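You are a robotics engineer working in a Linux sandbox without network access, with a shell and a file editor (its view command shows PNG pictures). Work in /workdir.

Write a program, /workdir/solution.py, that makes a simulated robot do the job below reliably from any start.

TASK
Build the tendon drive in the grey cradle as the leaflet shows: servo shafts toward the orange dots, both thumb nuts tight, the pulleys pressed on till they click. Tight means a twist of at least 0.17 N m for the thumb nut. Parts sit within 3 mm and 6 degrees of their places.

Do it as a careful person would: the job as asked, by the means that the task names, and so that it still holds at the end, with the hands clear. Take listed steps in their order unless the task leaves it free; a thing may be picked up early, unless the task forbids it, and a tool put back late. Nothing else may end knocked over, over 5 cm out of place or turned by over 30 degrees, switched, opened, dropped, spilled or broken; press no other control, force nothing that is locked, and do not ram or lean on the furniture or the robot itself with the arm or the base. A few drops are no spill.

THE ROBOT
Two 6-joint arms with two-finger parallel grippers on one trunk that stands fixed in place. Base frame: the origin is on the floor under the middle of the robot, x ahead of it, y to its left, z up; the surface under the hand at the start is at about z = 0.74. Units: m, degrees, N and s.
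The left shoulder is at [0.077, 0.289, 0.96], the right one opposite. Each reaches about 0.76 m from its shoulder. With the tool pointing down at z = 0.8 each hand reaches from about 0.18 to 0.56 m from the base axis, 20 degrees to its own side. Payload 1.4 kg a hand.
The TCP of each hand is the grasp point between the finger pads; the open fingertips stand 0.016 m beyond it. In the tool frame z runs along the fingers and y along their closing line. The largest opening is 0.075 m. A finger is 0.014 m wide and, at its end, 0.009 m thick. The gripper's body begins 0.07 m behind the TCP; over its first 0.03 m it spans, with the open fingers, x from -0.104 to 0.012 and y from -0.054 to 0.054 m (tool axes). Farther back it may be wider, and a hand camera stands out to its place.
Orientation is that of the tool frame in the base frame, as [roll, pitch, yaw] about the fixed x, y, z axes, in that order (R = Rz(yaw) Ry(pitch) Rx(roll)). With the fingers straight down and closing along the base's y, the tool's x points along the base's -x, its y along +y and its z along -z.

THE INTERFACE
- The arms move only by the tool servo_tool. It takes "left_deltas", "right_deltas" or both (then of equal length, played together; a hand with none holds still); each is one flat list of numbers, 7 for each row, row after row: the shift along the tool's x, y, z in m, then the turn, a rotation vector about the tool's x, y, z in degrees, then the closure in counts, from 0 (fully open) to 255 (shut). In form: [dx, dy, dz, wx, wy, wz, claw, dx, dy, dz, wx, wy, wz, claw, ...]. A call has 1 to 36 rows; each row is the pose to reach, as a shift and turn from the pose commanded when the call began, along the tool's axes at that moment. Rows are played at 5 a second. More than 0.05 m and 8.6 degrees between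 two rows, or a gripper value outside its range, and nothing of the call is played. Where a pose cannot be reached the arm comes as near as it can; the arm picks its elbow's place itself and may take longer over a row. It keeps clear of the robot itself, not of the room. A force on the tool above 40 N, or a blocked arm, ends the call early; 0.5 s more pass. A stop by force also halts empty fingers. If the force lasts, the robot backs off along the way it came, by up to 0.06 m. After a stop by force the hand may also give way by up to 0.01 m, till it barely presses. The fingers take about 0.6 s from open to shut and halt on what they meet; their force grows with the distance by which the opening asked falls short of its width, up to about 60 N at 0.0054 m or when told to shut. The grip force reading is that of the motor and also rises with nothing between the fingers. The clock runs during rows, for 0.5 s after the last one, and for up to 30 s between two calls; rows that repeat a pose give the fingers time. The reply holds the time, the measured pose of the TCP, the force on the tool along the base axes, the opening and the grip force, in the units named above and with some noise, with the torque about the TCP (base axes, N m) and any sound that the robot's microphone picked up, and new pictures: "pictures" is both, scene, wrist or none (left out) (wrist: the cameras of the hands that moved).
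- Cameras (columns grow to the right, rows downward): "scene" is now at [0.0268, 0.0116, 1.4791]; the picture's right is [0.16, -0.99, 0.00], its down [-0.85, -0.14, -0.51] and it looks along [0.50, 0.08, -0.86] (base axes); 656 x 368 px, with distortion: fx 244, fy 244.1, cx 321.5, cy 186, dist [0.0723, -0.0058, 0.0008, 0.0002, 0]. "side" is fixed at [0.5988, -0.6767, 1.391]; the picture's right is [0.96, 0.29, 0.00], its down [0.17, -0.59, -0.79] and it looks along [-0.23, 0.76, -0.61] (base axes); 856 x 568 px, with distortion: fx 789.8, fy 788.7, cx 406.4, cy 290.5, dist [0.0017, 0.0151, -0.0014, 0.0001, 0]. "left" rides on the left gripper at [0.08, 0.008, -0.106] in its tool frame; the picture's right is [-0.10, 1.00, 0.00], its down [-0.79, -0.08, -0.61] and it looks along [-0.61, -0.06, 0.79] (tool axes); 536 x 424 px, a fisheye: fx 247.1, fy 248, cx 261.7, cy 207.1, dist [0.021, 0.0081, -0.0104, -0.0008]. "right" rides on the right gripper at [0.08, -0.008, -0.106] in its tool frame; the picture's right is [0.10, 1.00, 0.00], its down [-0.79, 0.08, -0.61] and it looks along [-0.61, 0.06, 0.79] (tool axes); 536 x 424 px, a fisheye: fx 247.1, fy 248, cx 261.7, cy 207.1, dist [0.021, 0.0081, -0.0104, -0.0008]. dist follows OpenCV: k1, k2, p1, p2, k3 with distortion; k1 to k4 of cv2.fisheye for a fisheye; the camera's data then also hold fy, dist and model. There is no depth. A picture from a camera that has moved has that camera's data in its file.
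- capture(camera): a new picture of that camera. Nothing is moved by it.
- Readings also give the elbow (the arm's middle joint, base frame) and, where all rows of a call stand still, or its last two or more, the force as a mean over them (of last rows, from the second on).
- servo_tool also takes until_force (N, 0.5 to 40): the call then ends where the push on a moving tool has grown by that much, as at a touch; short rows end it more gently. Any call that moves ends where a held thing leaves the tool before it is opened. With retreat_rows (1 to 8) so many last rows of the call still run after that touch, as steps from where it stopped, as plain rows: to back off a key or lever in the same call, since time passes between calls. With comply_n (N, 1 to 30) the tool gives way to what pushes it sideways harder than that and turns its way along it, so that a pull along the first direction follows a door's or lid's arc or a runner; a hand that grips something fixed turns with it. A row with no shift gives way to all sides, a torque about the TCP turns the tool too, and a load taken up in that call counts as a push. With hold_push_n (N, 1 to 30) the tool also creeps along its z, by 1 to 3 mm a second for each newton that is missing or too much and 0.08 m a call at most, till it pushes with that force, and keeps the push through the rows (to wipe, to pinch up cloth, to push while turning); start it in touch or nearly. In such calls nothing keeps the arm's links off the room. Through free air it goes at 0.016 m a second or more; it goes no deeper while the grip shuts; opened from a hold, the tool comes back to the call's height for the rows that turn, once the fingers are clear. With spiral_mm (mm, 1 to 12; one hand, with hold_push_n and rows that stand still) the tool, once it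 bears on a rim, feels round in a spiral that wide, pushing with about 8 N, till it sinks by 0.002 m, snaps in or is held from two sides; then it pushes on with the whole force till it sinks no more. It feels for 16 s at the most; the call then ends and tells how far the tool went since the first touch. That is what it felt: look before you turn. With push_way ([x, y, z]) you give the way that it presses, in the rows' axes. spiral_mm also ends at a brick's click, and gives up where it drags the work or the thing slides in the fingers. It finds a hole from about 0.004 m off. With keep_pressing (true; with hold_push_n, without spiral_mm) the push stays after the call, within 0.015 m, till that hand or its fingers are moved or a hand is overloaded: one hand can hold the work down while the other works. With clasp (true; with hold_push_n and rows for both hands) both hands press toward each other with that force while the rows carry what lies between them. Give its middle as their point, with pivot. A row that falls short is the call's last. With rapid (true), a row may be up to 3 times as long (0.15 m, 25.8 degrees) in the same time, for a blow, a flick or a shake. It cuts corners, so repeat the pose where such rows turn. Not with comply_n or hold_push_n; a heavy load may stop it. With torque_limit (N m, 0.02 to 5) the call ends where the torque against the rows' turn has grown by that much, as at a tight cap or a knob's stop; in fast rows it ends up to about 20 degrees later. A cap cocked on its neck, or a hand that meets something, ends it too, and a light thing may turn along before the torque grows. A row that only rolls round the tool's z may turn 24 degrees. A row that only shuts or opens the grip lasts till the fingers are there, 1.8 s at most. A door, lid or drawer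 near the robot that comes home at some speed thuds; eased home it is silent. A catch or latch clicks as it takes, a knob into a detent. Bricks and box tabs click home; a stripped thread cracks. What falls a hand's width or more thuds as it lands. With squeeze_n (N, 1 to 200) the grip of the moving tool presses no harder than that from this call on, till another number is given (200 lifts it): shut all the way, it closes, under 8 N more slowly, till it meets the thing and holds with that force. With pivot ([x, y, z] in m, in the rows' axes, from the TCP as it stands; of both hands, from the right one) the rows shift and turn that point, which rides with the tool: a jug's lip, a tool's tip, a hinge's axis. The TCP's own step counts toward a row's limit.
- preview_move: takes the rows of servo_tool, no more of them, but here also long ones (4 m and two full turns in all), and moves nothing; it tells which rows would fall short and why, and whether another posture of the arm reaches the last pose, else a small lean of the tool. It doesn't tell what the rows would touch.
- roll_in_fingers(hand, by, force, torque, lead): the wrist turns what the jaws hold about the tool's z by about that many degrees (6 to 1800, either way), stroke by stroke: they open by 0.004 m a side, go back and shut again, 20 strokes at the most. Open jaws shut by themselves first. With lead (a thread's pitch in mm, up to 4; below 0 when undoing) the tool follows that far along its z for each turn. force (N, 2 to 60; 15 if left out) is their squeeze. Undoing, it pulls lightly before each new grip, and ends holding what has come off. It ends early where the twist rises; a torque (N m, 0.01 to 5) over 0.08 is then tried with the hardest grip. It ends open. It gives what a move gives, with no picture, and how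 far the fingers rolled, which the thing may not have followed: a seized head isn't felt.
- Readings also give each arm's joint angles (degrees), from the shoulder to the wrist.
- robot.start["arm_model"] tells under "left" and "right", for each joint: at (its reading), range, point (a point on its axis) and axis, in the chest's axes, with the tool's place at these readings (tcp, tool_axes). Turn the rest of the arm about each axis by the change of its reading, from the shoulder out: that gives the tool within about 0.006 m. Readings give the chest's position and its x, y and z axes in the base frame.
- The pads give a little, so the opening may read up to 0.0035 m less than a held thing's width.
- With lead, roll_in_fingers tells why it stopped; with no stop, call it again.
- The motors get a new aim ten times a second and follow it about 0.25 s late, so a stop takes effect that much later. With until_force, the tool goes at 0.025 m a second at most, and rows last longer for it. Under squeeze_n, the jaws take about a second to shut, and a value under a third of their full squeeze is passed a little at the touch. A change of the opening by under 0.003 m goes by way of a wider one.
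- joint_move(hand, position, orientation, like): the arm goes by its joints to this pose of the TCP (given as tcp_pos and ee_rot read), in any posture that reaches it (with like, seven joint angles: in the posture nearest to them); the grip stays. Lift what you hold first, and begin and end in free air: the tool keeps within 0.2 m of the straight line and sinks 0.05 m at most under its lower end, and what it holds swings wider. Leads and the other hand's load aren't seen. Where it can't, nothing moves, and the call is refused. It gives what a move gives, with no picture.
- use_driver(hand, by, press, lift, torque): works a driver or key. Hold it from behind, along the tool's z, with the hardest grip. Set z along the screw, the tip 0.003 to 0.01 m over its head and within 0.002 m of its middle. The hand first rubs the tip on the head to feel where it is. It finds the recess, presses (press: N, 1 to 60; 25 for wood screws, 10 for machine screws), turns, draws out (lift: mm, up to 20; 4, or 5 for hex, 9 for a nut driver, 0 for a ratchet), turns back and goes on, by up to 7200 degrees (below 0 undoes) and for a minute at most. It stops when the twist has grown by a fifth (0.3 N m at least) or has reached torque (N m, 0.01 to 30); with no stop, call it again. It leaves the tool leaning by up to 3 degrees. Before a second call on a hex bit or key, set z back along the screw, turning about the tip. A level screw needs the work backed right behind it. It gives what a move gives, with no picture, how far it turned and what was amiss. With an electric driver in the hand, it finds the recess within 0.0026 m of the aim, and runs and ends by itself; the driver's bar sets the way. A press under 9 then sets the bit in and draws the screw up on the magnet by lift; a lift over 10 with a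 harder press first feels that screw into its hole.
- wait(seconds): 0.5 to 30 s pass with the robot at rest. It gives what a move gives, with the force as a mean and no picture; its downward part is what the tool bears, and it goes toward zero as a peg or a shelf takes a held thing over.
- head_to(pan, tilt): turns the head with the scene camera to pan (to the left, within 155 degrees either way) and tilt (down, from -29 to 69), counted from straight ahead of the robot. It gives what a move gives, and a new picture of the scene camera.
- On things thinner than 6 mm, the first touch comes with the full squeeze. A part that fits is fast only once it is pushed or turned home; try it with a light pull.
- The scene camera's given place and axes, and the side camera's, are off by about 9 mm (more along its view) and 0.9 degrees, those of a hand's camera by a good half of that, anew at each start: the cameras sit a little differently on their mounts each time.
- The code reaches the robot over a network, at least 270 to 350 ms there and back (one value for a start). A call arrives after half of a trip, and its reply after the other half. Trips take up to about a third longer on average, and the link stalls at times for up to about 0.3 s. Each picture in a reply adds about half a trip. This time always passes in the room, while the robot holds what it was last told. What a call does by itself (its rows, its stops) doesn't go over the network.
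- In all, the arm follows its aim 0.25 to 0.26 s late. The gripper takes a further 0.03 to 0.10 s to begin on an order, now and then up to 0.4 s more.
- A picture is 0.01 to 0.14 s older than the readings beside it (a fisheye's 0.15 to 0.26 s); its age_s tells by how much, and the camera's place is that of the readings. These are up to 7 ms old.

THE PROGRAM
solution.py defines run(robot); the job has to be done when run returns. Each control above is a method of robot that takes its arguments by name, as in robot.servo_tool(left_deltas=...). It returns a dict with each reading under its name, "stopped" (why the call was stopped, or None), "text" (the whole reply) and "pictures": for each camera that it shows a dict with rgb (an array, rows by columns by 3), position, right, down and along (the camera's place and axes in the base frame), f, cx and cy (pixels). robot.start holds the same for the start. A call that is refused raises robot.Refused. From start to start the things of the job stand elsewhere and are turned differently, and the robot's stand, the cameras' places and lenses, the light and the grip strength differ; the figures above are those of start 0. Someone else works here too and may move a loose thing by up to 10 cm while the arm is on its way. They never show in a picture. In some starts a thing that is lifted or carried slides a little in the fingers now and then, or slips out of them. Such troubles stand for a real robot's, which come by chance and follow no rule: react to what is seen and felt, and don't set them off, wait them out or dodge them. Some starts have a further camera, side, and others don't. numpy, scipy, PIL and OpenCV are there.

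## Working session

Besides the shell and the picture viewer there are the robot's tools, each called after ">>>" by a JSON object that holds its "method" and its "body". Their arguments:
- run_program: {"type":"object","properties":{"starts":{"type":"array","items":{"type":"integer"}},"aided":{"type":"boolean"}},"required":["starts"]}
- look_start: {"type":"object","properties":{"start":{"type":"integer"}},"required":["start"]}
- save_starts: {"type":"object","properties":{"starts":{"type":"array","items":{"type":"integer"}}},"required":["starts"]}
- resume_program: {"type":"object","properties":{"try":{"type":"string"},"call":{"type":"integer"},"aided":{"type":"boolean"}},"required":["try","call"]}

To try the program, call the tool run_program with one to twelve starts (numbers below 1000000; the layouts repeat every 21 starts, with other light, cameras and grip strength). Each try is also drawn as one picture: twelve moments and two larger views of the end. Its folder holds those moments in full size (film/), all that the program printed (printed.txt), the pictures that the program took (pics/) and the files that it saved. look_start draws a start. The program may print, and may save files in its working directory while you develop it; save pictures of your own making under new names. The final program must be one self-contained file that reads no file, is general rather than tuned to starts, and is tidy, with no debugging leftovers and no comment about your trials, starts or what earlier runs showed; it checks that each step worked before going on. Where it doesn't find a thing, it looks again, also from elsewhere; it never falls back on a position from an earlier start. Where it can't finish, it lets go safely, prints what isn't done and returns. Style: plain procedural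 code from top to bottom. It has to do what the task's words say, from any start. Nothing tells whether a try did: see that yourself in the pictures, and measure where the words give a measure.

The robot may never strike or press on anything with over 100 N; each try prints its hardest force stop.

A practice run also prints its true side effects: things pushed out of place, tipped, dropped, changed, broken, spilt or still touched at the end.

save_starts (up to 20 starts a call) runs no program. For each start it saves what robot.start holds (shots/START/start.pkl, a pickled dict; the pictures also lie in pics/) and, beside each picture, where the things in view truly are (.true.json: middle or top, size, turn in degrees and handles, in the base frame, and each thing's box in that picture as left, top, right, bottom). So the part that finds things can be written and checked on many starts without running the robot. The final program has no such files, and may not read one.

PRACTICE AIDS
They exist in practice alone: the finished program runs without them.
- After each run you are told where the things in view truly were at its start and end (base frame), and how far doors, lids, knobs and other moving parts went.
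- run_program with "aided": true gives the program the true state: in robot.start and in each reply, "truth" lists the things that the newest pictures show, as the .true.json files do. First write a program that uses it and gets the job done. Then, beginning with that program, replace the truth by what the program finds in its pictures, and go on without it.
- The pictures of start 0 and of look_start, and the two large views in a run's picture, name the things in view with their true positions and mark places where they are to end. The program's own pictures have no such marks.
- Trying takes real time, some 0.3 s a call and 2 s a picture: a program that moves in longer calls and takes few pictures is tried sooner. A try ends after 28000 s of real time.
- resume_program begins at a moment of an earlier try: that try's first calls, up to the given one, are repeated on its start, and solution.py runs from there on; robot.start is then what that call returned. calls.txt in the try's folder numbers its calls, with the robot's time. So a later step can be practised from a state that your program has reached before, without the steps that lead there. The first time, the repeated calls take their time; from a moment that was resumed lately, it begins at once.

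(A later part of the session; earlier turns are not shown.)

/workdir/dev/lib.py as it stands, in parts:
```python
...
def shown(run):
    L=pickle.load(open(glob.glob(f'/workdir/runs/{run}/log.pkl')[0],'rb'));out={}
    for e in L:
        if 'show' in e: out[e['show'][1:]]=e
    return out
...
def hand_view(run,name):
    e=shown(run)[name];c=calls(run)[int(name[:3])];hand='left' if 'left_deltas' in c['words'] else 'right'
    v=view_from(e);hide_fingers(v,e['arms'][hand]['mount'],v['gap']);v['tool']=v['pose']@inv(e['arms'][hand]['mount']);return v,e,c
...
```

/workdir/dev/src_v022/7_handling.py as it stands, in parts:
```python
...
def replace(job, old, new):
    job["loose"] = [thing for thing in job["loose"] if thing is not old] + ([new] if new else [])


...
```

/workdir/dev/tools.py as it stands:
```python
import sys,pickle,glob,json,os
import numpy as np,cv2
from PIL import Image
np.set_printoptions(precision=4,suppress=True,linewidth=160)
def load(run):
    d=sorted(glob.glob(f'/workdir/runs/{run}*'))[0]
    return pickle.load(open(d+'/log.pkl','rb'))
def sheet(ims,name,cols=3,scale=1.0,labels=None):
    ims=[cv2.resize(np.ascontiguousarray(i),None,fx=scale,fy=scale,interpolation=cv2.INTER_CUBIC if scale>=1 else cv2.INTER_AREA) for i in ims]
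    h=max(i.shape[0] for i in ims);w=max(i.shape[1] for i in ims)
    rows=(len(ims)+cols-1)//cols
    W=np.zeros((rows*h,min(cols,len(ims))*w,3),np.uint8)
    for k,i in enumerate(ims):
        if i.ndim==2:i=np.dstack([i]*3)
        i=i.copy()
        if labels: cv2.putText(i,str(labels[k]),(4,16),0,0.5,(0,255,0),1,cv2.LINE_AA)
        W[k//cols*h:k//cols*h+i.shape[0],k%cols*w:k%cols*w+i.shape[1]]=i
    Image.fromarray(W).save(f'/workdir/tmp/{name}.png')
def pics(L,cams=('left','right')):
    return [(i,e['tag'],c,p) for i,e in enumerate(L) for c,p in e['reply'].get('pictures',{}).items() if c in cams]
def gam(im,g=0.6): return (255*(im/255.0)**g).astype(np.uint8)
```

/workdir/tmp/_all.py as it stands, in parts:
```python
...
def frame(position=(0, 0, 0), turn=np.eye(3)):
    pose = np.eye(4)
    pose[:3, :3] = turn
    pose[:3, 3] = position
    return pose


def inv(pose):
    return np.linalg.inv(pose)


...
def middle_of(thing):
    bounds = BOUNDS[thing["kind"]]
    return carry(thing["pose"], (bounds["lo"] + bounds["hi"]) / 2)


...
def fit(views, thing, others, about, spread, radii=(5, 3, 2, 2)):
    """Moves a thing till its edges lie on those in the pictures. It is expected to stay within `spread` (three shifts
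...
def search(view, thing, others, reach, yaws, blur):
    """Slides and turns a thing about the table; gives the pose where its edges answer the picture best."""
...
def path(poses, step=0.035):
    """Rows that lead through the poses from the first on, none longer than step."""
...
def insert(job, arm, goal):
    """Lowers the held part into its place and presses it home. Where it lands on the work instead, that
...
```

View /workdir/tmp/a.png

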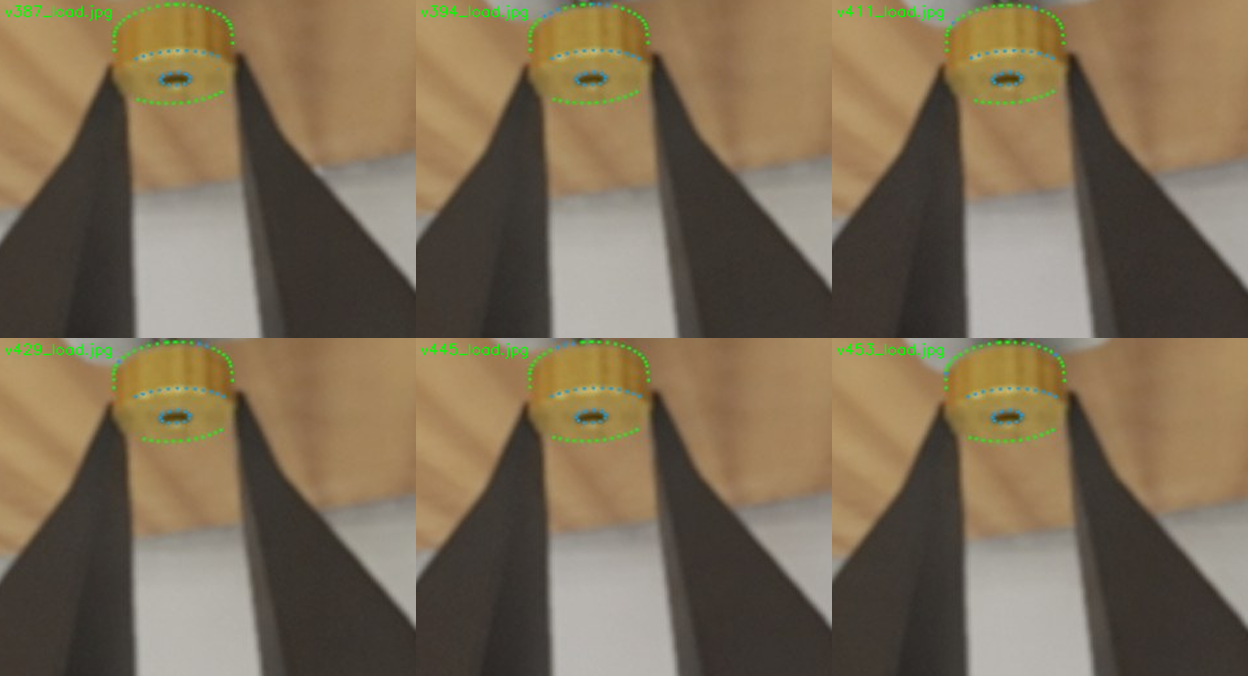

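```bash
cd /workdir; for d in runs/02[5-9]_* runs/03*; do s=${d##*start}; if [ $((s%21)) = 11 ] && [ -f $d/notes.txt ]; then echo == $d; grep -A7 "MOVE servo \[7[5-9]" $d/notes.txt | grep -v "lies\|settled\|survey" | cut -c1-150 | head -24; fi; done
```

```text
== runs/030_start95
105 243s MOVE servo [764. 379.] 34 left tilt 55 width 19.6 -> None [384. 328.] 60 cost 21.1
108 257s   inspect 0.72 [8.8 2.7 0. ] 5 (0, 0, 0)
108 257s MOVE servo [773. 382.] 39 left tilt -0 width 19.6 -> 0 [489. 113.] 1 cost inf
108 257s SETBACK the servo is out of the hands' reach
113 271s CHECKPOINT servo
114 272s MOVE servo [773. 382.] 39 left tilt -0 width 19.6 -> 0 [489. 113.] 1 cost inf
117 286s   inspect 0.71 [0.5 0.1 0. ] 0 (0, 0, 0)
117 286s MOVE servo [773. 382.] 39 left tilt -0 width 19.6 -> 0 [489. 113.] 1 cost inf
117 286s SETBACK the servo is out of the hands' reach
122 299s CHECKPOINT servo
123 300s MOVE servo [773. 382.] 39 left tilt -0 width 19.6 -> 0 [489. 113.] 1 cost inf
126 314s   inspect 0.73 [-0.9 -0.1  0. ] 0 (0, 0, 0)
126 314s MOVE servo [772. 382.] 39 left tilt -0 width 19.6 -> 0 [489. 113.] 1 cost inf
126 314s SETBACK the servo is out of the hands' reach
131 327s CHECKPOINT servo
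132 328s MOVE servo [772. 382.] 39 left tilt -0 width 19.6 -> 0 [489. 113.] 1 cost inf
135 341s   inspect 0.74 [-0.1 -0.2  0. ] 0 (0, 0, 0)
135 341s MOVE servo [772. 382.] 39 left tilt -0 width 19.6 -> 0 [489. 113.] 1 cost inf
135 341s SETBACK the servo is out of the hands' reach
140 354s CHECKPOINT servo
141 355s MOVE servo [772. 382.] 39 left tilt -0 width 19.6 -> 0 [489. 113.] 1 cost inf
144 369s   inspect 0.72 [0.4 0.2 0. ] 0 (0, 0, 0)
144 369s MOVE servo [773. 382.] 39 left tilt -0 width 19.6 -> 0 [489. 113.] 1 cost inf
144 369s SETBACK the servo is out of the hands' reach
== runs/031_start95
110 259s MOVE servo [765. 378.] 33 left tilt 55 width 19.6 -> None [448. 424.] 60 cost 21.1
113 272s   inspect 0.72 [ 7.1  3.3 -0. ] 5 (0, 0, 0)
113 272s MOVE servo [772. 381.] 39 left tilt -0 width 19.6 -> 0 [489. 112.] 1 cost inf
113 272s MOVE servo [758. 379.] 39 left tilt 55 width 19.6 -> None [448. 424.] 60 cost 20.6
115 281s   sight 0.59 [20.5  0.4  0. ] ERR [14.9  4.7  0. ] true [277. 222.   0.] tilt 0
121 290s   sight 0.45 0.39 [-1.3  3.   0.3] [-4.3 -1.3  1.5] ERR [10.6  3.4  1.5] true [277. 222.   0.] tilt 0
121 290s SETBACK the part is out of this grasp's reach
127 303s CHECKPOINT servo
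128 304s MOVE servo [765. 377.] 33 left tilt 55 width 19.6 -> None [448. 424.] 60 cost 23.1
131 318s   inspect 0.73 [ 7.1  4.2 -0. ] 6 (0, 0, 0)
131 318s MOVE servo [772. 382.] 39 left tilt -0 width 19.6 -> 0 [489. 112.] 1 cost inf
131 318s MOVE servo [758. 380.] 39 left tilt 55 width 19.6 -> None [448. 424.] 60 cost 20.6
133 327s   sight 0.57 [20.  -0.1  0. ] ERR [14.6  4.9  0. ] true [277. 222.   0.] tilt 0
136 332s   sight 0.45 0.59 [-0.4  1.1  0.6] [-6.4 -1.7  2.2] ERR [8.2 3.2 2.2] true [277. 222.   0.] tilt 0
139 337s   gripped 20.1 19.6 0.1 [-5.1 -2.  -4.7]
140 339s CHECKPOINT held
143 346s     load [0.54, 0.51, 0.25, 0.18, 0.15, 0.25] [-0.  -0.1  1.6] [ 0.1 -0.7 -0.1] gap 19.0 ERR [3.5 6.8 0.9] true [-44. 266.  54.] tilt 0
== runs/032_start137
== runs/033_start137
171 485s MOVE servo [762. 376.] 35 left tilt 55 width 19.6 -> None [480. 424.] 30 cost 20.5
174 502s   inspect 0.87 [6.7 5.9 0. ] 3 (0, 0, 0)
174 502s MOVE servo [769. 382.] 38 left tilt -0 width 19.6 -> 0 [489. 114.] 1 cost inf
174 502s MOVE servo [755. 380.] 38 left tilt 55 width 19.6 -> None [480. 424.] 30 cost 19.7
176 519s   sight 0.63 [18.3 -0.2  0. ] ERR [10.8  2.7  0. ] true [277. 222.   0.] tilt 0
179 524s   sight 0.55 0.74 [0.1 0.7 3.1] [-7.6 -2.4  2.4] ERR [3.2 0.4 2.4] true [277. 222.   0.] tilt 0
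183 530s   gripped 19.1 19.6 27.9 [-0.5 -2.4 -1.1]
184 532s CHECKPOINT held
187 540s     load [0.96, 0.47, 0.98, 0.4, 0.34, 0.28] [ 0.   0.1 -0.8] [ 0.1  2.6 -0.1] gap 19.1 ERR [ 1.3  2.5 -0.2] true [ -9. 268.  51.] tilt 5
== runs/036_start179
118 261s MOVE servo [765. 370.] 33 left tilt 55 width 19.6 -> None [480. 328.] 30 cost 21.0
121 274s   inspect 0.73 [ 9.8 12.9 -0. ] 4 (0, 0, 0)
121 274s MOVE servo [775. 383.] 37 left tilt -0 width 19.6 -> 0 [490. 113.] 0 cost inf
121 274s MOVE servo [760. 381.] 37 left tilt 55 width 19.6 -> None [480. 328.] 30 cost 20.9
123 283s   sight 0.61 [20.7  3.4  0. ] 
126 288s   sight 0.51 0.55 [ 0.2 -0.5  0.3] [-0.6 -0.6  0.4] 
126 288s SETBACK the part is out of this grasp's reach
132 301s CHECKPOINT servo
133 302s MOVE servo [765. 370.] 34 left tilt 55 width 19.6 -> None [416. 360.] 60 cost 23.1
136 315s   inspect 0.8 [ 8.  12.5 -0. ] 3 (0, 0, 0)
136 315s MOVE servo [773. 382.] 37 left tilt -0 width 19.6 -> 0 [490. 113.] 0 cost inf
136 315s MOVE servo [758. 381.] 37 left tilt 55 width 19.6 -> None [416. 360.] 60 cost 20.4
138 322s   sight 0.6 [21.1  2.5  0. ] 
141 327s   sight 0.52 0.61 [-0.1  0.4  1.3] [-5.8 -1.9  1.1] 
146 334s   gripped 18.9 19.6 27.7 [-4.3 -1.9  2.9]
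147 336s CHECKPOINT held
149 342s     load [0.58, 0.62, 0.34, 0.27, 0.25, 0.26] [-0.1 -0.1  3.6] [ 0.  -0.9 -0.1] gap 18.9 
```

```bash
cd /workdir; cat runs/02[5-9]_*/notes.txt runs/03[0-256]_*/notes.txt | grep SETBACK | cut -d' ' -f3- | cut -c1-110 | sed 's/row [0-9]*//' | sort | uniq -c | sort -rn | head -40; ls -d runs/02[5-9]_* runs/03[0-256]_* | wc -l
```

```text
     29 SETBACK forced drop
     27 SETBACK the nut is not where it was
     16 SETBACK the servo is not where it was
     16 SETBACK the pulley is not where it was
     16 SETBACK the nut is out of the hands' reach
     16 SETBACK the left arm did not get there: stopped in  (left hand): the held thing left the tool; the comman
     14 SETBACK the plate is out of the hands' reach
     10 SETBACK the right arm did not get there: stopped in  (right hand): the held thing left the tool; the comm
      9 SETBACK the plate is not where it was
      9 SETBACK the plate has slipped out of the fingers
      8 SETBACK the servo is out of the hands' reach
      8 SETBACK the right arm did not get there: stopped in  (right hand): the force on the tool passed its limit
      7 SETBACK the nut is out of this grasp's reach
      6 SETBACK the hand stopped short of the table
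      5 SETBACK the pulley does not sit in its place
      4 SETBACK the fingers missed the plate
      3 SETBACK the pulley does not go in
      3 SETBACK the part is out of this grasp's reach
      3 SETBACK the fingers missed the nut
      2 SETBACK the nut does not go in
      2 SETBACK cannot tip
      1 SETBACK the right arm did not get there: stopped in  (right hand): the held thing left the tool; the com
      1 SETBACK the left arm did not get there: stopped in  (left hand): the force on the tool passed its limit a
      1 SETBACK the fingers missed the pulley
78
```

```bash
cd /workdir; sed -n '/^def fit(/,/^def find(/p' dev/src/3_vision.py; ls tmp/*.py | tail -15; grep -l "'close'" tmp/t*.py
```

```text
def fit(views, thing, others, about, spread, radii=(5, 3, 2, 2)):
    """Moves a thing till its edges lie on those in the pictures. It is expected to stay within `spread` (three shifts
    in mm, three turns) along the axes of the frame `about`. Gives the thing as found, with the share of edges met."""
    stiffness = np.diag(1 / np.concatenate([np.array(spread[:3]) / 1e3, np.radians(spread[3:])]) ** 2)
    step, found, others = np.zeros(6), dict(thing, share=0.0), without(others, thing)
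    for radius in radii:
        rows = []
        for view in views:
            own, normal, mix, weight = edges_of(view, found, others)
            points = carry(found["pose"], own)
            if len(points) >= 6:
                slope, sight = slopes(view, points, normal, about), (points.mean(0) - view["pose"][:3, 3]) @ about[:3, :3]
                if thing["kind"] in SMALL:  # its size in the picture doesn't tell how far off it is
                    slope[:, :3] -= np.outer(slope[:, :3] @ sight, sight) / (sight @ sight)
                rows.append((*find_edges(view, project(view, points), normal, mix, radius), weight, slope))
        if not rows:
            return dict(thing, share=0.0)
        (off, clarity, weight, slope), change = map(np.concatenate, zip(*rows)), np.zeros(6)
        for _ in range(5):
            trust = min(2, 50 * len(rows) / weight.sum()) * weight * clarity / (1 + (3 * (off - slope @ change) / radius) ** 2)
            change = np.linalg.solve(slope.T @ (slope * trust[:, None]) + stiffness, slope.T @ (trust * off) - stiffness @ step)
        step = step + change
        found = dict(thing, pose=about @ frame(step[:3], rot(step[3:])) @ inv(about) @ thing["pose"],
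                     share=(weight * clarity * (np.abs(off - slope @ change) < 1.0)).sum() / weight.sum())
    return found


def search(view, thing, others, reach, yaws, blur):
    """Slides and turns a thing about the table; gives the pose where its edges answer the picture best."""
    if blur not in view:
        view[blur] = np.gradient(cv2.GaussianBlur(view["rgb"], (0, 0), blur), axis=(1, 0))
    step = blur * np.linalg.norm(thing["pose"][:3, 3] - view["pose"][:3, 3]) / view["lens"]["f"]
    steps = np.arange(-int(reach / step), int(reach / step) + 1) * step
    shifts = np.array([(x, y, 0) for x in steps for y in steps if np.hypot(x, y) <= reach])
    others, best = without(others, thing), (-9.0, thing["pose"])
    for yaw in yaws:
        pose = spun(thing["pose"], middle_of(thing), yaw)
        own, normal, mix, weight = edges_of(view, dict(thing, pose=pose), others, 2 * blur)
        if len(own) > 3:
            at = project(view, carry(pose, own)[:, None] + shifts).astype(np.float32)
            rise = sum(np.einsum("nkc,nc->nk", cv2.remap(slope, at, None, cv2.INTER_LINEAR), mix[:, :3] * normal[:, [k]]) for k, slope in enumerate(view[blur]))
            score = weight @ np.clip(2.5 * blur * rise, -0.1, 0.6) / weight.sum()
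            if score.max() > best[0]:
                best = score.max(), frame(shifts[score.argmax()]) @ pose
    return best[1]


def find_mount(mount, views):
    """Where a hand's camera sits on its tool, from the outline of the fingers in its pictures."""
    counts = np.maximum(2, np.linalg.norm(np.diff(FINGER_OUTLINE, axis=0), axis=1) // 0.0015).astype(int)
    ways = np.repeat(np.diff(FINGER_OUTLINE, axis=0), counts, 0)
    outer = np.repeat(FINGER_OUTLINE[:-1], counts, 0) + ways * np.concatenate([(np.arange(n) + 0.5) / n for n in counts])[:, None]
    stiffness, step = np.diag(1 / np.array([0.003, 0.003, 0.005, 0.005, 0.005, 0.005]) ** 2), np.zeros(6)
    for radius in (25, 20, 12, 8, 5, 4, 3, 2, 2):
        matrix, pull = stiffness.copy(), -stiffness @ step
        for view, side in itertools.product(views, (-1, 1)):
            view = dict(view, pose=mount @ frame(step[:3], rot(step[3:])))
            points = (outer + [0, view["gap"] / 2, 0]) * [1, side, 1]
            spot = project(view, points)
            along = project(view, points + 1e-3 * ways * [1, side, 1]) - spot
            normal = along[:, ::-1] * [-side, side] / np.linalg.norm(along, axis=1)[:, None]
            off, clarity = find_edges(view, spot, normal, np.tile(CONTRAST[2 * BLACK, 2 * WOOD], (len(spot), 1)), radius)
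            slope, trust = -slopes(view, points, normal, view["pose"]), 0.3 * clarity / (1 + (3 * off / radius) ** 2)
            matrix += slope.T @ (slope * trust[:, None])
            pull += slope.T @ (trust * off)
        step = step + np.linalg.solve(matrix, pull)
    return mount @ frame(step[:3], rot(step[3:]))


# ---------------------------------------------------------------- finding things

STEP = 0.004
GRID = np.stack(np.meshgrid(np.arange(0.16, 0.92, STEP), np.arange(-0.6, 0.64, STEP), [TABLE], indexing="ij"), -1)[:, :, 0]
LOOKS = {  # paints, half the footprint along x and y, the height at which it is taken, the height of the foot, headings to try
    "cradle": ((GREY, BLACK), (0.045, 0.1), 0.012, 0.0, 12), "plate": ((WHITE,), (0.023, 0.098), 0.019, REST_HEIGHT, 18),
    "servo": ((BLACK, GREY), (0.022, 0.014), 0.022, 0.0, 6), "nut": ((BRASS, WHITE), (0.012, 0.012), 0.009, 0.0, 1),
    "pulley": ((ORANGE,), (0.013, 0.013), 0.009, 0.0, 1)}
ON_TABLE = (25, 25, 0.05, 0.01, 0.01, 15)
ON_TABLE_NEARBY = (15, 15, 1.2, 0.01, 0.01, 10)
ANYHOW = (15, 15, 15, 12, 12, 15)


def covered(view, things, points):
    """Whether one of the things lies in the line of sight to each point."""
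    rays = points.reshape(-1, 3) - view["pose"][:3, 3]
    return (cast(things, view["pose"][:3, 3], rays)[0] < 9).reshape(points.shape[:-1])


def likely_places(view, kind, known, count, bare):
    """Poses on the table where a patch of the kind's paint and size lies on bare wood."""
    paints, half, height, foot, headings = LOOKS[kind]
    points = GRID + UP * height
    spots = project(view, points)
    clear = (pixels_at(view["clear"], spots) > 0) & ~covered(view, known, points)
    paint = pixels_at(view["paint"], spots)
    own, foreign = (np.isin(paint, paints) & clear).astype(np.float32), ((paint != WOOD) & clear).astype(np.float32)
    radius = int((np.hypot(*half) + 0.04) / STEP)
    window = np.moveaxis(np.mgrid[-radius:radius + 1, -radius:radius + 1], 0, -1) * STEP
    yaws, answers = np.arange(headings) * 180 / headings, []
    for yaw in yaws:
        beyond = (np.abs(window @ yawed(yaw)[:2, :2]) - half).max(-1)
        inside, around = (beyond < 0).astype(np.float32), ((beyond > 0.01) & (beyond < 0.03)).astype(np.float32)
        seen = cv2.filter2D(clear.astype(np.float32), -1, around) + 0.1 * around.sum()
        answers.append(cv2.filter2D(own, -1, inside / inside.sum()) - 1.2 * cv2.filter2D(foreign, -1, around) / seen)
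    answer, poses = np.max(answers, 0) * bare, []
    while len(poses) < count and answer.max() > 0.15:
        cell = np.unravel_index(answer.argmax(), answer.shape)
        poses.append(frame(GRID[cell] + UP * foot, yawed(yaws[np.argmax([each[cell] for each in answers])])))
        answer[np.linalg.norm(GRID - GRID[cell], axis=-1) < 1.3 * max(half)] = 0
    return poses


def faces_forward(view, thing):
    """Tells a thing from its half turn by the shaft, the holes or the dots; above zero if it lies as given."""
    marks, mix = {"servo": ([[10, 0, z] for z in (46, 48, 49.4)], (0.5, 0.5, -1)),
                  "plate": ([[10 * end, y, 4.5] for end, y in POCKETS], (0, 0, -1)),
                  "cradle": ([[38.4 * end, y, 6] for end, y in POCKETS] + [[26.3 * end, y, 24] for end, y in POCKETS], (1, 0, -1))}[thing["kind"]]
    spots = project(view, carry(thing["pose"], np.array([marks, np.multiply(marks, [-1, -1, 1])]) / 1e3))
    level = cv2.remap(view["rgb"], spots.astype(np.float32), None, cv2.INTER_LINEAR) @ mix
    return ((level[0] - level[1]) * pixels_at(view["clear"], spots).min(0)).mean()


def shows_underside(view, thing):
    """Above zero if a round part that lies flat shows the nut's hub, or the pulley's bore in place of its screw."""
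    top = carry(thing["pose"], UP * BOUNDS[thing["kind"]]["hi"])
    angles = np.arctan2(*(view["pose"][:3, 3] - top)[1::-1]) + np.linspace(-0.7, 0.7, 9)
    rings = top + np.arange(22)[:, None, None] / 2e3 * np.stack([np.cos(angles), np.sin(angles), 0 * angles], -1)
    red, green, blue = cv2.remap(view["rgb"], project(view, rings).astype(np.float32), None, cv2.INTER_LINEAR).mean(1).T + 1
    if thing["kind"] == "pulley":
        return 0.22 - blue[:3].mean() / red[14:20].mean()
    return max(min(green[10:k].max(), green[k + 1:].max()) / green[k] for k in range(11, 21)) - 1.02


def locate(view, thing, others, reach, turn, spread=ON_TABLE):
    """Looks for a thing within reach and turn of its pose. Gives it as found, with the share of its edges that were met."""
    size = np.linalg.norm(BOUNDS[thing["kind"]]["hi"][:2])
    pixel = np.linalg.norm(thing["pose"][:3, 3] - view["pose"][:3, 3]) / view["lens"]["f"]
    blur = 1.0 if pixel > 0.002 else 2.0 if size < 0.05 else 3.0
    steps = 0 if thing["kind"] in ROUND and abs(thing["pose"][2, 2]) > 0.9 else int(np.ceil(turn / min(12, np.degrees(3 * blur * pixel / size))))
    others = without(others, thing)
    found = dict(thing, pose=search(view, thing, others, reach, np.linspace(-turn, turn, 2 * steps + 1) * (steps > 0), blur))
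    return fit([view], found, others, frame(middle_of(found)), spread, (4 * blur, 3 * blur, 2 * blur, 3, 2, 2))


def recognize(view, thing, others, reach, spread):
    """Like locate, for a thing of which it isn't known which end is which."""
    found = locate(view, thing, others, reach, 90 if thing["kind"] == "servo" else 10, spread)
    if thing["kind"] not in ROUND and faces_forward(view, found) < 0:
        found["pose"] = found["pose"] @ frame(turn=yawed(180))
    return locate(view, found, without(others, thing), 0.0, 0, spread)


def levelled(thing):
    """The part set exactly upright on the table, or the plate on its rest, if it stands nearly so; else marked as perched."""
    pose = thing["pose"]
    foot = TABLE + REST_HEIGHT * (thing["kind"] == "plate" and pose[2, 3] > TABLE + REST_HEIGHT / 2)
    if pose[2, 2] > np.cos(np.radians(2)) and abs(pose[2, 3] - foot) < 0.007:
        return dict(thing, pose=frame([*pose[:2, 3], foot], yawed(yaw_of(pose))))
    return dict(thing, perched=True)


def identify(view, thing, others, drop):
    """Recognizes a loose part from nearby. If it doesn't look upright, or one of its kind has left the fingers
    at the pose `drop`, all ways to lie are tried."""
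    kind, others = thing["kind"], without(others, thing)
    spot = frame([*middle_of(thing)[:2], TABLE], yawed(yaw_of(thing["pose"])))
    tries = [recognize(view, thing_at(kind, spot) if any(thing["fall"]) else thing, others, 0.02, ON_TABLE_NEARBY)]
    if drop is not None or tries[0]["share"] < 0.7:
        tries += [locate(view, thing_at(kind, spot @ lying(kind, fall), fall), others, 0.035, 180) for fall in FALLS[kind]]
        tries += [recognize(view, thing_at(kind, raised(spot, height)), others, 0.025, (15, 15, 8, 5, 5, 10))
                  for height in (0, REST_HEIGHT) if kind == "plate"]
    note("    lies", [round(each["share"], 2) for each in tries], kind in ROUND and round(shows_underside(view, tries[0]), 2))  # dev
    found = max(tries, key=lambda each: each["share"] + 0.05 * (each is tries[0]))
    if kind in ROUND and found["fall"] != ON_EDGE:
        found = max(tries[::2], key=lambda each: each["share"] + (shows_underside(view, tries[0]) - 0.05) * any(each["fall"]))
    if found["fall"] == ON_EDGE:  # it shows few clear edges then, and its two faces look alike
        found["share"] += 0.12
        if drop is not None and found["pose"][:3, 2] @ drop[:3, 2] < -0.5:
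            found["pose"] = spun(found["pose"], middle_of(found), 180)
    if kind == "nut" and recognize(view, thing_at("pulley", spot), others, 0.02, ON_TABLE_NEARBY)["share"] > found["share"] + 0.1:
        found["share"] = 0.0
    return found if any(found["fall"]) else levelled(found)


def find(view, kind, known, count, bare=1.0):
tmp/u11.py
tmp/u12.py
tmp/u13.py
tmp/u2.py
tmp/u3.py
tmp/u4.py
tmp/u5.py
tmp/u6.py
tmp/u7.py
tmp/u8.py
tmp/u9.py
tmp/v1.py
tmp/v2.py
tmp/v3.py
tmp/v4.py
tmp/t46.py
```

```bash
cd /workdir; sed -n 1,40p tmp/t46.py | cut -c1-200; grep -n "def " dev/tools.py dev/lib.py
```

```text
import sys;sys.path.insert(0,'/workdir/dev')
from lib import *
# hub or no hub: shares and shifts in logged nut views
old=[SHAPES['nut'][0]];new=list(SHAPES['nut']);R={}
for run in ('028_start66','028_start72','028_start60','028_start79','026_start46','026_start58','026_start56'):
    S=shown(run)
    for name,e in S.items():
        tag=name[4:]
        if tag in('inspect','above','close','load','check') and e['things'] and e['things'][0]['kind']=='nut' and e['things'][0]['share']>0.4 and not any(e['things'][0]['fall']):
            v,e,c=hand_view(run,name);th=e['things'][0];out=[]
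            for sh in (old,new):
                SHAPES['nut']=sh;f=fit([v],th,e['others'],frame(middle_of(th)),(3,3,2,.01,.01,3),(4,3,2,2));out.append(f)
            extra=''
            if tag=='inspect':
                spot=frame([*th['pose'][:2,3],TABLE])
                extra=[round(locate(v,thing_at('nut',spot@lying('nut',fall),fall),e['others'],0.035,180)['share'],2) for fall in FALLS['nut']]+[round(recognize(v,thing_at('pulley',spot),e['others'],0.
                print(run,name,round(out[0]['share'],2),round(out[1]['share'],2),[float(x) for x in extra])
            R.setdefault(tag,[]).append((out[0]['share'],out[1]['share'],*np.abs(mm((out[1]['pose']-out[0]['pose'])[:3,3]))))
for k,r in R.items(): print(k,len(r),np.round(np.mean(r,0),2),np.round(np.min(r,0)[:2],2),np.round(np.max(r,0)[2:],1))
dev/tools.py:5:def load(run):
dev/tools.py:8:def sheet(ims,name,cols=3,scale=1.0,labels=None):
dev/tools.py:19:def pics(L,cams=('left','right')):
dev/tools.py:21:def gam(im,g=0.6): return (255*(im/255.0)**g).astype(np.uint8)
dev/lib.py:3:def source(upto=9):
dev/lib.py:12:def truth_things(s):
dev/lib.py:22:def overlay(view,things,others=(),scale=3,crop=None,g=0.7,pixels=2.5,at=None):
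dev/lib.py:38:def shown(run):
dev/lib.py:43:def view_from(e):
dev/lib.py:48:def calls(run):
dev/lib.py:50:def hand_view(run,name):
dev/lib.py:53:def true_in(e,c,start,cradle):
```

```bash
cd /workdir; sed -n 38,60p dev/lib.py; cat > tmp/t73.py <<'EOF'
import sys;sys.path.insert(0,'/workdir/dev')
from lib import *
import re
R=[]
for d in sorted(glob.glob('/workdir/runs/03[0156]_*'))+['/workdir/runs/033_start137']:
    run=os.path.basename(d)
    if int(sys.argv[1])!=int(run.split('start')[1])%2: continue
    N=open(d+'/notes.txt').read().split('\n');S=shown(run);names=sorted(S)
    for i,name in enumerate(names):
        e=S[name]
        if name[4:]!='close' or names[i-1][4:]!='above': continue
        c=int(name[:3]);ca=int(names[i-1][:3])
        lines=[l for l in N if l and l.split()[0].isdigit() and ca<=int(l.split()[0])<=c+14]
        if any('table' in l for l in lines if int(l.split()[0])<=c): continue
        ld=[re.search(r'load \[[^\]]*\] \[([^\]]*)\]',l) for l in lines];ld=[m for m in ld if m]
        dz=float(ld[0][1].split()[2]) if ld else np.nan
        va,ea,_=hand_view(run,names[i-1]);vc,ec,_=hand_view(run,name)
        th=ea['things'][0];out=[]
        for sp in ((3,3,2.5),(6,6,4),(10,10,6)):
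            f=fit([va,vc],th,ec['others'],frame(middle_of(th)),(*sp,.01,.01,3),(8,5,3,2,2));out.append(f)
        tool=vc['pose']@inv(list(ec['arms'].values())[0]['mount']);ax=vc['pose'][:3,2]*[1,1,0];ax/=np.linalg.norm(ax)
        pitch=np.degrees(np.arcsin(-vc['pose'][2,2]))
        row=[pitch,dz]+[x for f in out for x in (f['share'],(f['pose']-th['pose'])[:3,3]@ax*1e3,(f['pose']-th['pose'])[2,3]*1e3)]
        print(run,name[:3],th['kind'],np.round(row,1).tolist(),np.round(row[2::3],2),flush=True)
EOF
export OMP_NUM_THREADS=1 OPENBLAS_NUM_THREADS=1; (timeout 570 python3 tmp/t73.py 0 > tmp/o0.txt & sleep 2; timeout 570 python3 tmp/t73.py 1 > tmp/o1.txt; wait); cat tmp/o0.txt tmp/o1.txt | wc -l; cat tmp/o0.txt tmp/o1.txt | python3 -c "
import sys,re,numpy as np
rows=[(l,eval(re.search(r'\[[^\]]*\]',l)[0].replace('nan','np.nan'))) for l in sys.stdin]
for l,r in sorted(rows,key=lambda x:x[1][0]):
    if r[0]<17: print(l.strip())
for kind in ('servo','plate'):
  for lo,hi in ((-90,17),(17,35),(35,90)):
    A=np.array([r for l,r in rows if lo<=r[0]<hi and kind in l and np.isfinite(r[1])])
    if len(A): print(kind,lo,hi,len(A),'rms z err',[round(float(np.sqrt(np.mean((A[:,4]+A[:,1]-A[:,k])**2))),2) for k in (4,7,10)],'max depth change',np.abs(A[:,[6,9]]-A[:,[3]]).max(0))
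"
```

```text
def shown(run):
    L=pickle.load(open(glob.glob(f'/workdir/runs/{run}/log.pkl')[0],'rb'));out={}
    for e in L:
        if 'show' in e: out[e['show'][1:]]=e
    return out
def view_from(e):
    p=dict(e['picture'],rgb=cv2.imdecode(e['picture']['rgb'],1));v=dict(view_of(p),**e['view'])
    if 'gap' in v:
        hand=min(e['arms'],key=lambda h:abs(e['arms'][h]['mount'][1,3]-0.008*(1 if p.get('hand','left')=='left' else -1))) if False else None
    return v
def calls(run):
    return {e['call']:e for e in pickle.load(open(glob.glob(f'/workdir/runs/{run}/log.pkl')[0],'rb')) if 'call' in e}
def hand_view(run,name):
    e=shown(run)[name];c=calls(run)[int(name[:3])];hand='left' if 'left_deltas' in c['words'] else 'right'
    v=view_from(e);hide_fingers(v,e['arms'][hand]['mount'],v['gap']);v['tool']=v['pose']@inv(e['arms'][hand]['mount']);return v,e,c
def true_in(e,c,start,cradle):
    """truth things of a reply in my frame"""
    T=cradle@inv(frame([*CP[start%21],0.74]));out=[]
    for t in c['reply'].get('truth',[]):
        if t['name'] in NAMES and t['name']!='plate rest':
            k=NAMES[t['name']];h={'nut':0.0064,'pulley':0.007,'servo':0.025,'plate':0.0025}[k]
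            z=t['centre'][2]-h
            if abs(z-0.74)<0.0012: z=0.74
258
030_start92 347 nut [-5.3, 0.4, 0.7, -3.0, 1.2, 0.7, -3.2, 1.3, 0.7, -3.3, 1.3] [0.67 0.68 0.68]
036_start176 367 nut [-5.0, 0.6, 0.6, -2.8, 1.0, 0.6, -2.9, 1.0, 0.6, -2.9, 1.0] [0.63 0.64 0.63]
035_start155 308 nut [-4.9, nan, 0.8, -1.6, 0.6, 0.8, -1.7, 0.6, 0.8, -1.7, 0.6] [0.81 0.81 0.81]
035_start150 876 pulley [-4.0, 0.0, 0.6, 1.1, -0.6, 0.7, 1.3, -0.6, 0.7, 1.4, -0.7] [0.64 0.65 0.66]
035_start155 326 nut [-3.8, 0.7, 0.6, -2.0, 0.8, 0.6, -2.1, 0.8, 0.6, -2.1, 0.8] [0.63 0.64 0.64]
031_start95 136 servo [-3.0, 1.6, 0.6, -6.5, 2.2, 0.6, -8.8, 2.7, 0.6, -10.1, 3.0] [0.59 0.61 0.64]
031_start95 121 servo [-2.7, nan, 0.4, -4.5, 1.5, 0.4, -7.4, 2.3, 0.4, -8.4, 2.6] [0.39 0.38 0.38]
036_start179 141 servo [-2.6, 3.6, 0.6, -6.1, 1.1, 0.9, -14.6, 3.9, 0.9, -14.9, 3.9] [0.61 0.87 0.87]
036_start179 126 servo [-2.5, nan, 0.6, -0.8, 0.4, 0.5, -4.1, 1.0, 0.5, -5.7, 1.3] [0.55 0.5  0.49]
033_start137 179 servo [-2.2, -0.8, 0.7, -8.0, 2.4, 0.7, -8.9, 2.6, 0.7, -9.0, 2.7] [0.74 0.74 0.75]
036_start184 344 nut [-1.5, 1.4, 0.8, -0.1, 0.0, 0.8, -0.1, 0.0, 0.8, -0.1, 0.0] [0.75 0.75 0.75]
035_start150 499 nut [-0.7, 2.1, 0.7, -3.0, 1.5, 0.7, -3.1, 1.5, 0.7, -3.1, 1.5] [0.69 0.69 0.69]
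036_start171 452 nut [-0.6, 2.0, 0.6, -4.7, 1.9, 0.6, -5.1, 2.0, 0.6, -5.2, 2.1] [0.57 0.57 0.56]
031_start109 223 plate [2.1, nan, 0.9, -0.8, 0.4, 0.9, -0.8, 0.4, 0.9, -0.9, 0.4] [0.91 0.91 0.91]
035_start159 093 servo [2.6, 0.1, 0.8, 1.8, -0.9, 0.8, 2.0, -0.9, 0.8, 2.1, -0.9] [0.81 0.8  0.79]
036_start172 145 plate [2.7, -0.1, 0.9, 0.4, -0.2, 0.9, 0.5, -0.3, 0.9, 0.5, -0.3] [0.94 0.94 0.94]
031_start109 247 plate [2.7, -1.4, 0.9, -0.5, 0.3, 0.9, -0.5, 0.3, 0.9, -0.5, 0.3] [0.88 0.87 0.87]
031_start118 118 servo [2.8, 0.5, 0.7, -2.7, 1.3, 0.6, -2.9, 1.4, 0.6, -3.0, 1.4] [0.65 0.64 0.64]
036_start168 150 plate [2.8, 2.8, 0.9, 1.0, -0.5, 0.9, 1.0, -0.5, 0.9, 1.0, -0.5] [0.93 0.93 0.93]
035_start159 151 plate [2.9, 5.3, 0.9, 2.5, -1.4, 0.9, 2.7, -1.5, 0.9, 2.7, -1.5] [0.92 0.92 0.92]
030_start96 099 servo [3.1, 1.4, 0.9, 2.1, -1.0, 0.8, 2.5, -1.0, 0.8, 2.5, -1.0] [0.88 0.85 0.84]
031_start95 065 servo [6.8, -1.9, 0.7, -3.4, 1.4, 0.7, -5.1, 2.3, 0.7, -5.3, 2.4] [0.67 0.74 0.75]
030_start95 062 servo [7.1, -1.3, 0.7, -0.1, -0.4, 0.8, -3.6, 1.5, 0.8, -4.3, 1.9] [0.66 0.75 0.77]
036_start177 092 servo [7.3, 0.1, 0.5, 5.0, -3.1, 0.5, 7.5, -4.1, 0.5, 8.7, -4.7] [0.48 0.5  0.5 ]
033_start137 122 servo [7.3, -2.0, 0.5, -0.8, 0.3, 0.5, -1.1, 0.4, 0.5, -1.2, 0.5] [0.49 0.48 0.48]
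035_start154 118 servo [7.4, -0.9, 0.5, 2.7, -1.8, 0.5, 5.5, -3.0, 0.5, 6.5, -3.4] [0.54 0.48 0.47]
036_start179 072 servo [7.5, -12.0, 0.8, -2.4, 1.3, 0.8, -2.6, 1.4, 0.8, -2.7, 1.4] [0.78 0.78 0.78]
031_start114 100 servo [7.7, 1.5, 0.5, -1.2, 0.7, 0.5, -1.7, 1.0, 0.5, -1.9, 1.1] [0.51 0.52 0.52]
030_start101 060 servo [7.7, 1.4, 0.5, 1.6, -1.7, 0.5, 3.8, -2.4, 0.5, 4.7, -2.7] [0.53 0.53 0.54]
030_start91 127 servo [7.7, -0.5, 0.5, 2.2, -1.6, 0.5, 2.9, -2.0, 0.5, 3.3, -2.2] [0.51 0.51 0.49]
031_start110 172 plate [12.2, 0.5, 0.8, -0.9, 0.7, 0.8, -1.0, 0.7, 0.8, -1.0, 0.7] [0.81 0.8  0.8 ]
035_start150 174 plate [12.2, -1.2, 1.0, 2.5, -1.9, 1.0, 2.6, -2.0, 1.0, 2.6, -2.0] [0.97 0.97 0.97]
031_start87 174 plate [12.2, nan, 0.6, 1.4, -1.8, 0.6, 1.5, -1.8, 0.6, 1.8, -2.0] [0.65 0.64 0.59]
035_start149 153 plate [12.2, 0.3, 0.6, 1.0, -1.0, 0.6, 1.0, -1.0, 0.6, 1.0, -1.0] [0.61 0.6  0.6 ]
036_start184 095 servo [12.3, 0.1, 0.6, 1.0, -0.7, 0.5, 0.9, -0.7, 0.5, 1.0, -0.7] [0.57 0.55 0.55]
030_start87 189 plate [12.3, nan, 0.9, 2.2, -1.6, 0.9, 2.3, -1.6, 0.9, 2.3, -1.6] [0.94 0.94 0.95]
030_start86 160 plate [12.4, 0.5, 0.8, 0.2, -1.0, 0.8, 0.2, -1.0, 0.8, 0.2, -1.0] [0.8 0.8 0.8]
036_start171 170 plate [12.5, 1.3, 0.8, 2.6, -2.1, 0.8, 2.8, -2.2, 0.8, 2.8, -2.3] [0.81 0.81 0.81]
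036_start170 230 plate [12.6, 1.4, 0.9, 0.2, -0.3, 0.9, 0.2, -0.3, 0.9, 0.2, -0.3] [0.9 0.9 0.9]
031_start121 093 servo [13.0, -0.4, 0.8, 1.3, -0.9, 0.8, 1.4, -1.0, 0.8, 1.4, -1.0] [0.85 0.84 0.84]
031_start120 125 plate [13.1, 1.5, 0.9, 1.3, -1.8, 0.9, 1.3, -1.8, 0.9, 1.3, -1.8] [0.87 0.86 0.86]
servo -90 17 17 rms z err [3.23, 3.26, 3.32] max depth change [8.5 8.8]
servo 17 35 31 rms z err [1.37, 1.43, 1.49] max depth change [2.2 2.7]
servo 35 90 162 rms z err [2.42, 2.47, 2.87] max depth change [2.2 4.9]
plate -90 17 11 rms z err [2.04, 2.07, 2.07] max depth change [0.2 0.2]
plate 17 35 8 rms z err [0.62, 0.63, 0.63] max depth change [0.1 0.1]
plate 35 90 6 rms z err [1.06, 1.06, 1.04] max depth change [0.1 0.1]
```

```bash
cd /workdir; python3 - <<'EOF'
s=open('tmp/t73.py').read()
s=s.replace("""        for sp in ((3,3,2.5),(6,6,4),(10,10,6)):
            f=fit([va,vc],th,ec['others'],frame(middle_of(th)),(*sp,.01,.01,3),(8,5,3,2,2));out.append(f)
""","""        ray=va['pose'][:3,3]-middle_of(th)
        for h in (0,0.004,-0.004):
            t2=dict(th,pose=frame(h*ray/ray[2])@th['pose'])
            f=fit([va,vc],t2,ec['others'],frame(middle_of(t2)),(3,3,2.5,.01,.01,3),(8,5,3,2,2));out.append(f)
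""")
open('tmp/t74.py','w').write(s)
EOF
export OMP_NUM_THREADS=1 OPENBLAS_NUM_THREADS=1; (timeout 570 python3 tmp/t74.py 0 > tmp/o0.txt & sleep 2; timeout 570 python3 tmp/t74.py 1 > tmp/o1.txt; wait); cat tmp/o0.txt tmp/o1.txt | python3 -c "
import sys,re,numpy as np
rows=[(l,eval(re.search(r'\[[^\]]*\]',l)[0].replace('nan','np.nan')),[float(x) for x in re.findall(r'\[([^\]]*)\]',l)[1].split()]) for l in sys.stdin]
for l,r,s in sorted(rows,key=lambda x:x[1][0]):
    k=np.argmax(np.array(s)-[0,.03,.03])
    if k or r[0]<0 and 'servo' in l: print(k,l.strip())
"
```

```text
1 031_start95 136 servo [-3.0, 1.6, 0.6, -6.5, 2.2, 0.8, -13.5, 4.2, 0.4, 4.1, -0.6] [0.59 0.85 0.38]
1 031_start95 121 servo [-2.7, nan, 0.4, -4.5, 1.5, 0.6, -13.1, 4.0, 0.3, 9.7, -1.6] [0.39 0.55 0.28]
1 036_start179 141 servo [-2.6, 3.6, 0.6, -6.1, 1.1, 0.9, -14.7, 3.9, 0.5, 2.7, 0.4] [0.61 0.87 0.48]
0 036_start179 126 servo [-2.5, nan, 0.6, -0.8, 0.4, 0.5, -14.7, 3.4, 0.5, 8.5, -1.4] [0.55 0.54 0.47]
0 033_start137 179 servo [-2.2, -0.8, 0.7, -8.0, 2.4, 0.8, -9.1, 2.7, 0.3, 10.0, -2.8] [0.74 0.76 0.35]
1 031_start95 065 servo [6.8, -1.9, 0.7, -3.4, 1.4, 0.8, -5.9, 2.7, 0.3, 6.1, -2.7] [0.67 0.76 0.35]
1 030_start95 062 servo [7.1, -1.3, 0.7, -0.1, -0.4, 0.8, -5.2, 2.3, 0.4, 5.8, -2.6] [0.66 0.79 0.38]
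1 036_start177 092 servo [7.3, 0.1, 0.5, 5.0, -3.1, 0.7, -1.8, 0.5, 0.5, 10.2, -5.9] [0.48 0.66 0.45]
1 031_start114 100 servo [7.7, 1.5, 0.5, -1.2, 0.7, 0.6, -2.9, 1.6, 0.4, 4.8, -1.8] [0.51 0.55 0.41]
1 030_start101 060 servo [7.7, 1.4, 0.5, 1.6, -1.7, 0.7, -2.8, 1.1, 0.4, 8.9, -5.6] [0.53 0.7  0.45]
2 031_start87 174 plate [12.2, nan, 0.6, 1.4, -1.8, 0.7, 0.7, -1.6, 0.8, 3.6, -2.8] [0.65 0.65 0.76]
1 031_start104 115 servo [17.5, 0.7, 0.5, -0.3, -0.1, 0.6, -2.0, 1.2, 0.5, 6.0, -4.0] [0.48 0.58 0.49]
1 035_start155 093 servo [17.5, 1.3, 0.8, 0.8, -0.7, 0.9, -0.3, 0.1, 0.7, 2.7, -2.0] [0.81 0.85 0.69]
1 036_start170 168 servo [21.6, -3.0, 0.7, 0.3, -0.1, 0.7, -1.0, 0.9, 0.6, 1.6, -1.1] [0.65 0.7  0.59]
1 036_start176 031 servo [22.3, 1.6, 0.6, 0.9, -1.2, 0.7, -0.1, -0.2, 0.6, 2.7, -2.7] [0.62 0.67 0.57]
1 035_start155 031 servo [22.6, -3.8, 0.6, 1.4, -1.7, 0.7, -0.1, -0.2, 0.5, 2.6, -2.8] [0.62 0.66 0.5 ]
1 031_start109 164 servo [22.7, 1.2, 0.6, 0.1, -0.1, 0.7, -0.3, 0.2, 0.6, 0.9, -0.8] [0.61 0.7  0.6 ]
1 036_start186 096 servo [27.4, 0.9, 0.6, -1.6, 1.5, 0.6, -2.3, 2.0, 0.5, -0.5, 0.7] [0.56 0.61 0.48]
1 030_start102 147 plate [32.5, -0.7, 0.9, -0.2, 1.0, 0.9, -1.9, 1.6, 0.9, -0.0, 0.9] [0.88 0.93 0.88]
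1 030_start85 138 servo [32.6, 0.6, 0.7, -2.7, 2.8, 0.9, -5.1, 4.9, 0.4, 4.3, -4.6] [0.71 0.86 0.45]
1 030_start86 102 servo [37.2, 1.7, 0.7, 0.5, -0.9, 0.7, -0.3, -0.0, 0.6, 1.5, -1.7] [0.68 0.74 0.61]
2 031_start114 063 servo [37.5, 0.2, 0.7, 0.3, -0.5, 0.5, -4.6, 4.9, 0.8, 1.5, -1.6] [0.71 0.47 0.75]
1 033_start137 271 servo [37.8, 1.5, 0.6, -2.6, 3.8, 0.7, -4.8, 5.6, 0.4, 4.7, -1.0] [0.6  0.67 0.39]
2 030_start87 155 servo [42.0, -1.0, 0.8, 0.0, 0.1, 0.6, -1.9, 1.3, 0.9, 0.8, -0.8] [0.83 0.6  0.89]
2 035_start159 061 servo [42.2, -1.2, 0.8, -1.2, 2.2, 0.8, -2.2, 3.0, 0.9, -0.5, 1.5] [0.81 0.76 0.86]
2 031_start87 143 servo [42.3, -1.0, 0.8, -0.1, 0.4, 0.5, -1.3, 3.5, 0.9, 0.6, -0.7] [0.82 0.52 0.87]
2 036_start169 031 servo [42.5, 1.8, 0.5, -0.6, 1.1, 0.4, -2.3, 3.5, 0.6, 0.6, -0.7] [0.47 0.45 0.57]
2 035_start154 143 servo [47.2, -1.0, 0.7, -0.0, -0.3, 0.5, -2.0, 4.3, 0.8, 1.2, -2.0] [0.7  0.46 0.77]
1 035_start167 198 servo [47.4, 0.1, 0.5, -0.1, 1.0, 0.6, -1.9, 2.7, 0.4, 2.2, -1.9] [0.46 0.55 0.42]
2 036_start182 064 servo [48.0, -7.2, 0.4, -0.1, -0.5, 0.3, -2.6, 3.9, 0.5, 1.2, -2.4] [0.44 0.32 0.5 ]
2 031_start105 094 servo [52.0, -2.4, 0.7, -0.6, -0.5, 0.5, -1.9, 3.2, 0.8, 1.7, -4.1] [0.7  0.55 0.77]
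1 031_start95 088 servo [52.1, 0.2, 0.5, -0.2, -1.1, 0.6, -1.8, 1.2, 0.4, 2.1, -3.5] [0.51 0.63 0.39]
1 033_start137 230 servo [52.3, -0.4, 0.6, 0.4, -1.2, 0.7, -0.9, 0.9, 0.5, 2.2, -3.0] [0.6  0.68 0.49]
1 030_start101 139 servo [52.4, -5.5, 0.7, 0.3, -1.6, 0.7, -1.9, 1.4, 0.6, 2.1, -3.5] [0.68 0.72 0.57]
1 035_start164 059 servo [52.5, 0.4, 0.4, -0.0, -0.5, 0.5, -1.5, 1.8, 0.3, 1.7, -2.9] [0.45 0.53 0.34]
1 030_start101 086 servo [52.5, -7.9, 0.7, 0.6, -2.2, 0.8, -4.9, 3.8, 0.6, 2.6, -5.0] [0.7  0.82 0.61]
2 030_start98 062 servo [52.7, -2.4, 0.6, -0.1, -0.1, 0.5, -2.0, 2.1, 0.7, 2.2, -2.6] [0.63 0.49 0.74]
2 035_start161 060 servo [52.7, -2.6, 0.5, 0.3, 0.3, 0.4, -1.4, 4.3, 0.7, 2.4, -3.3] [0.55 0.41 0.68]
1 030_start90 088 servo [52.8, 0.8, 0.8, 0.4, -1.8, 0.8, -1.3, 0.4, 0.7, 2.4, -4.0] [0.8  0.84 0.68]
```

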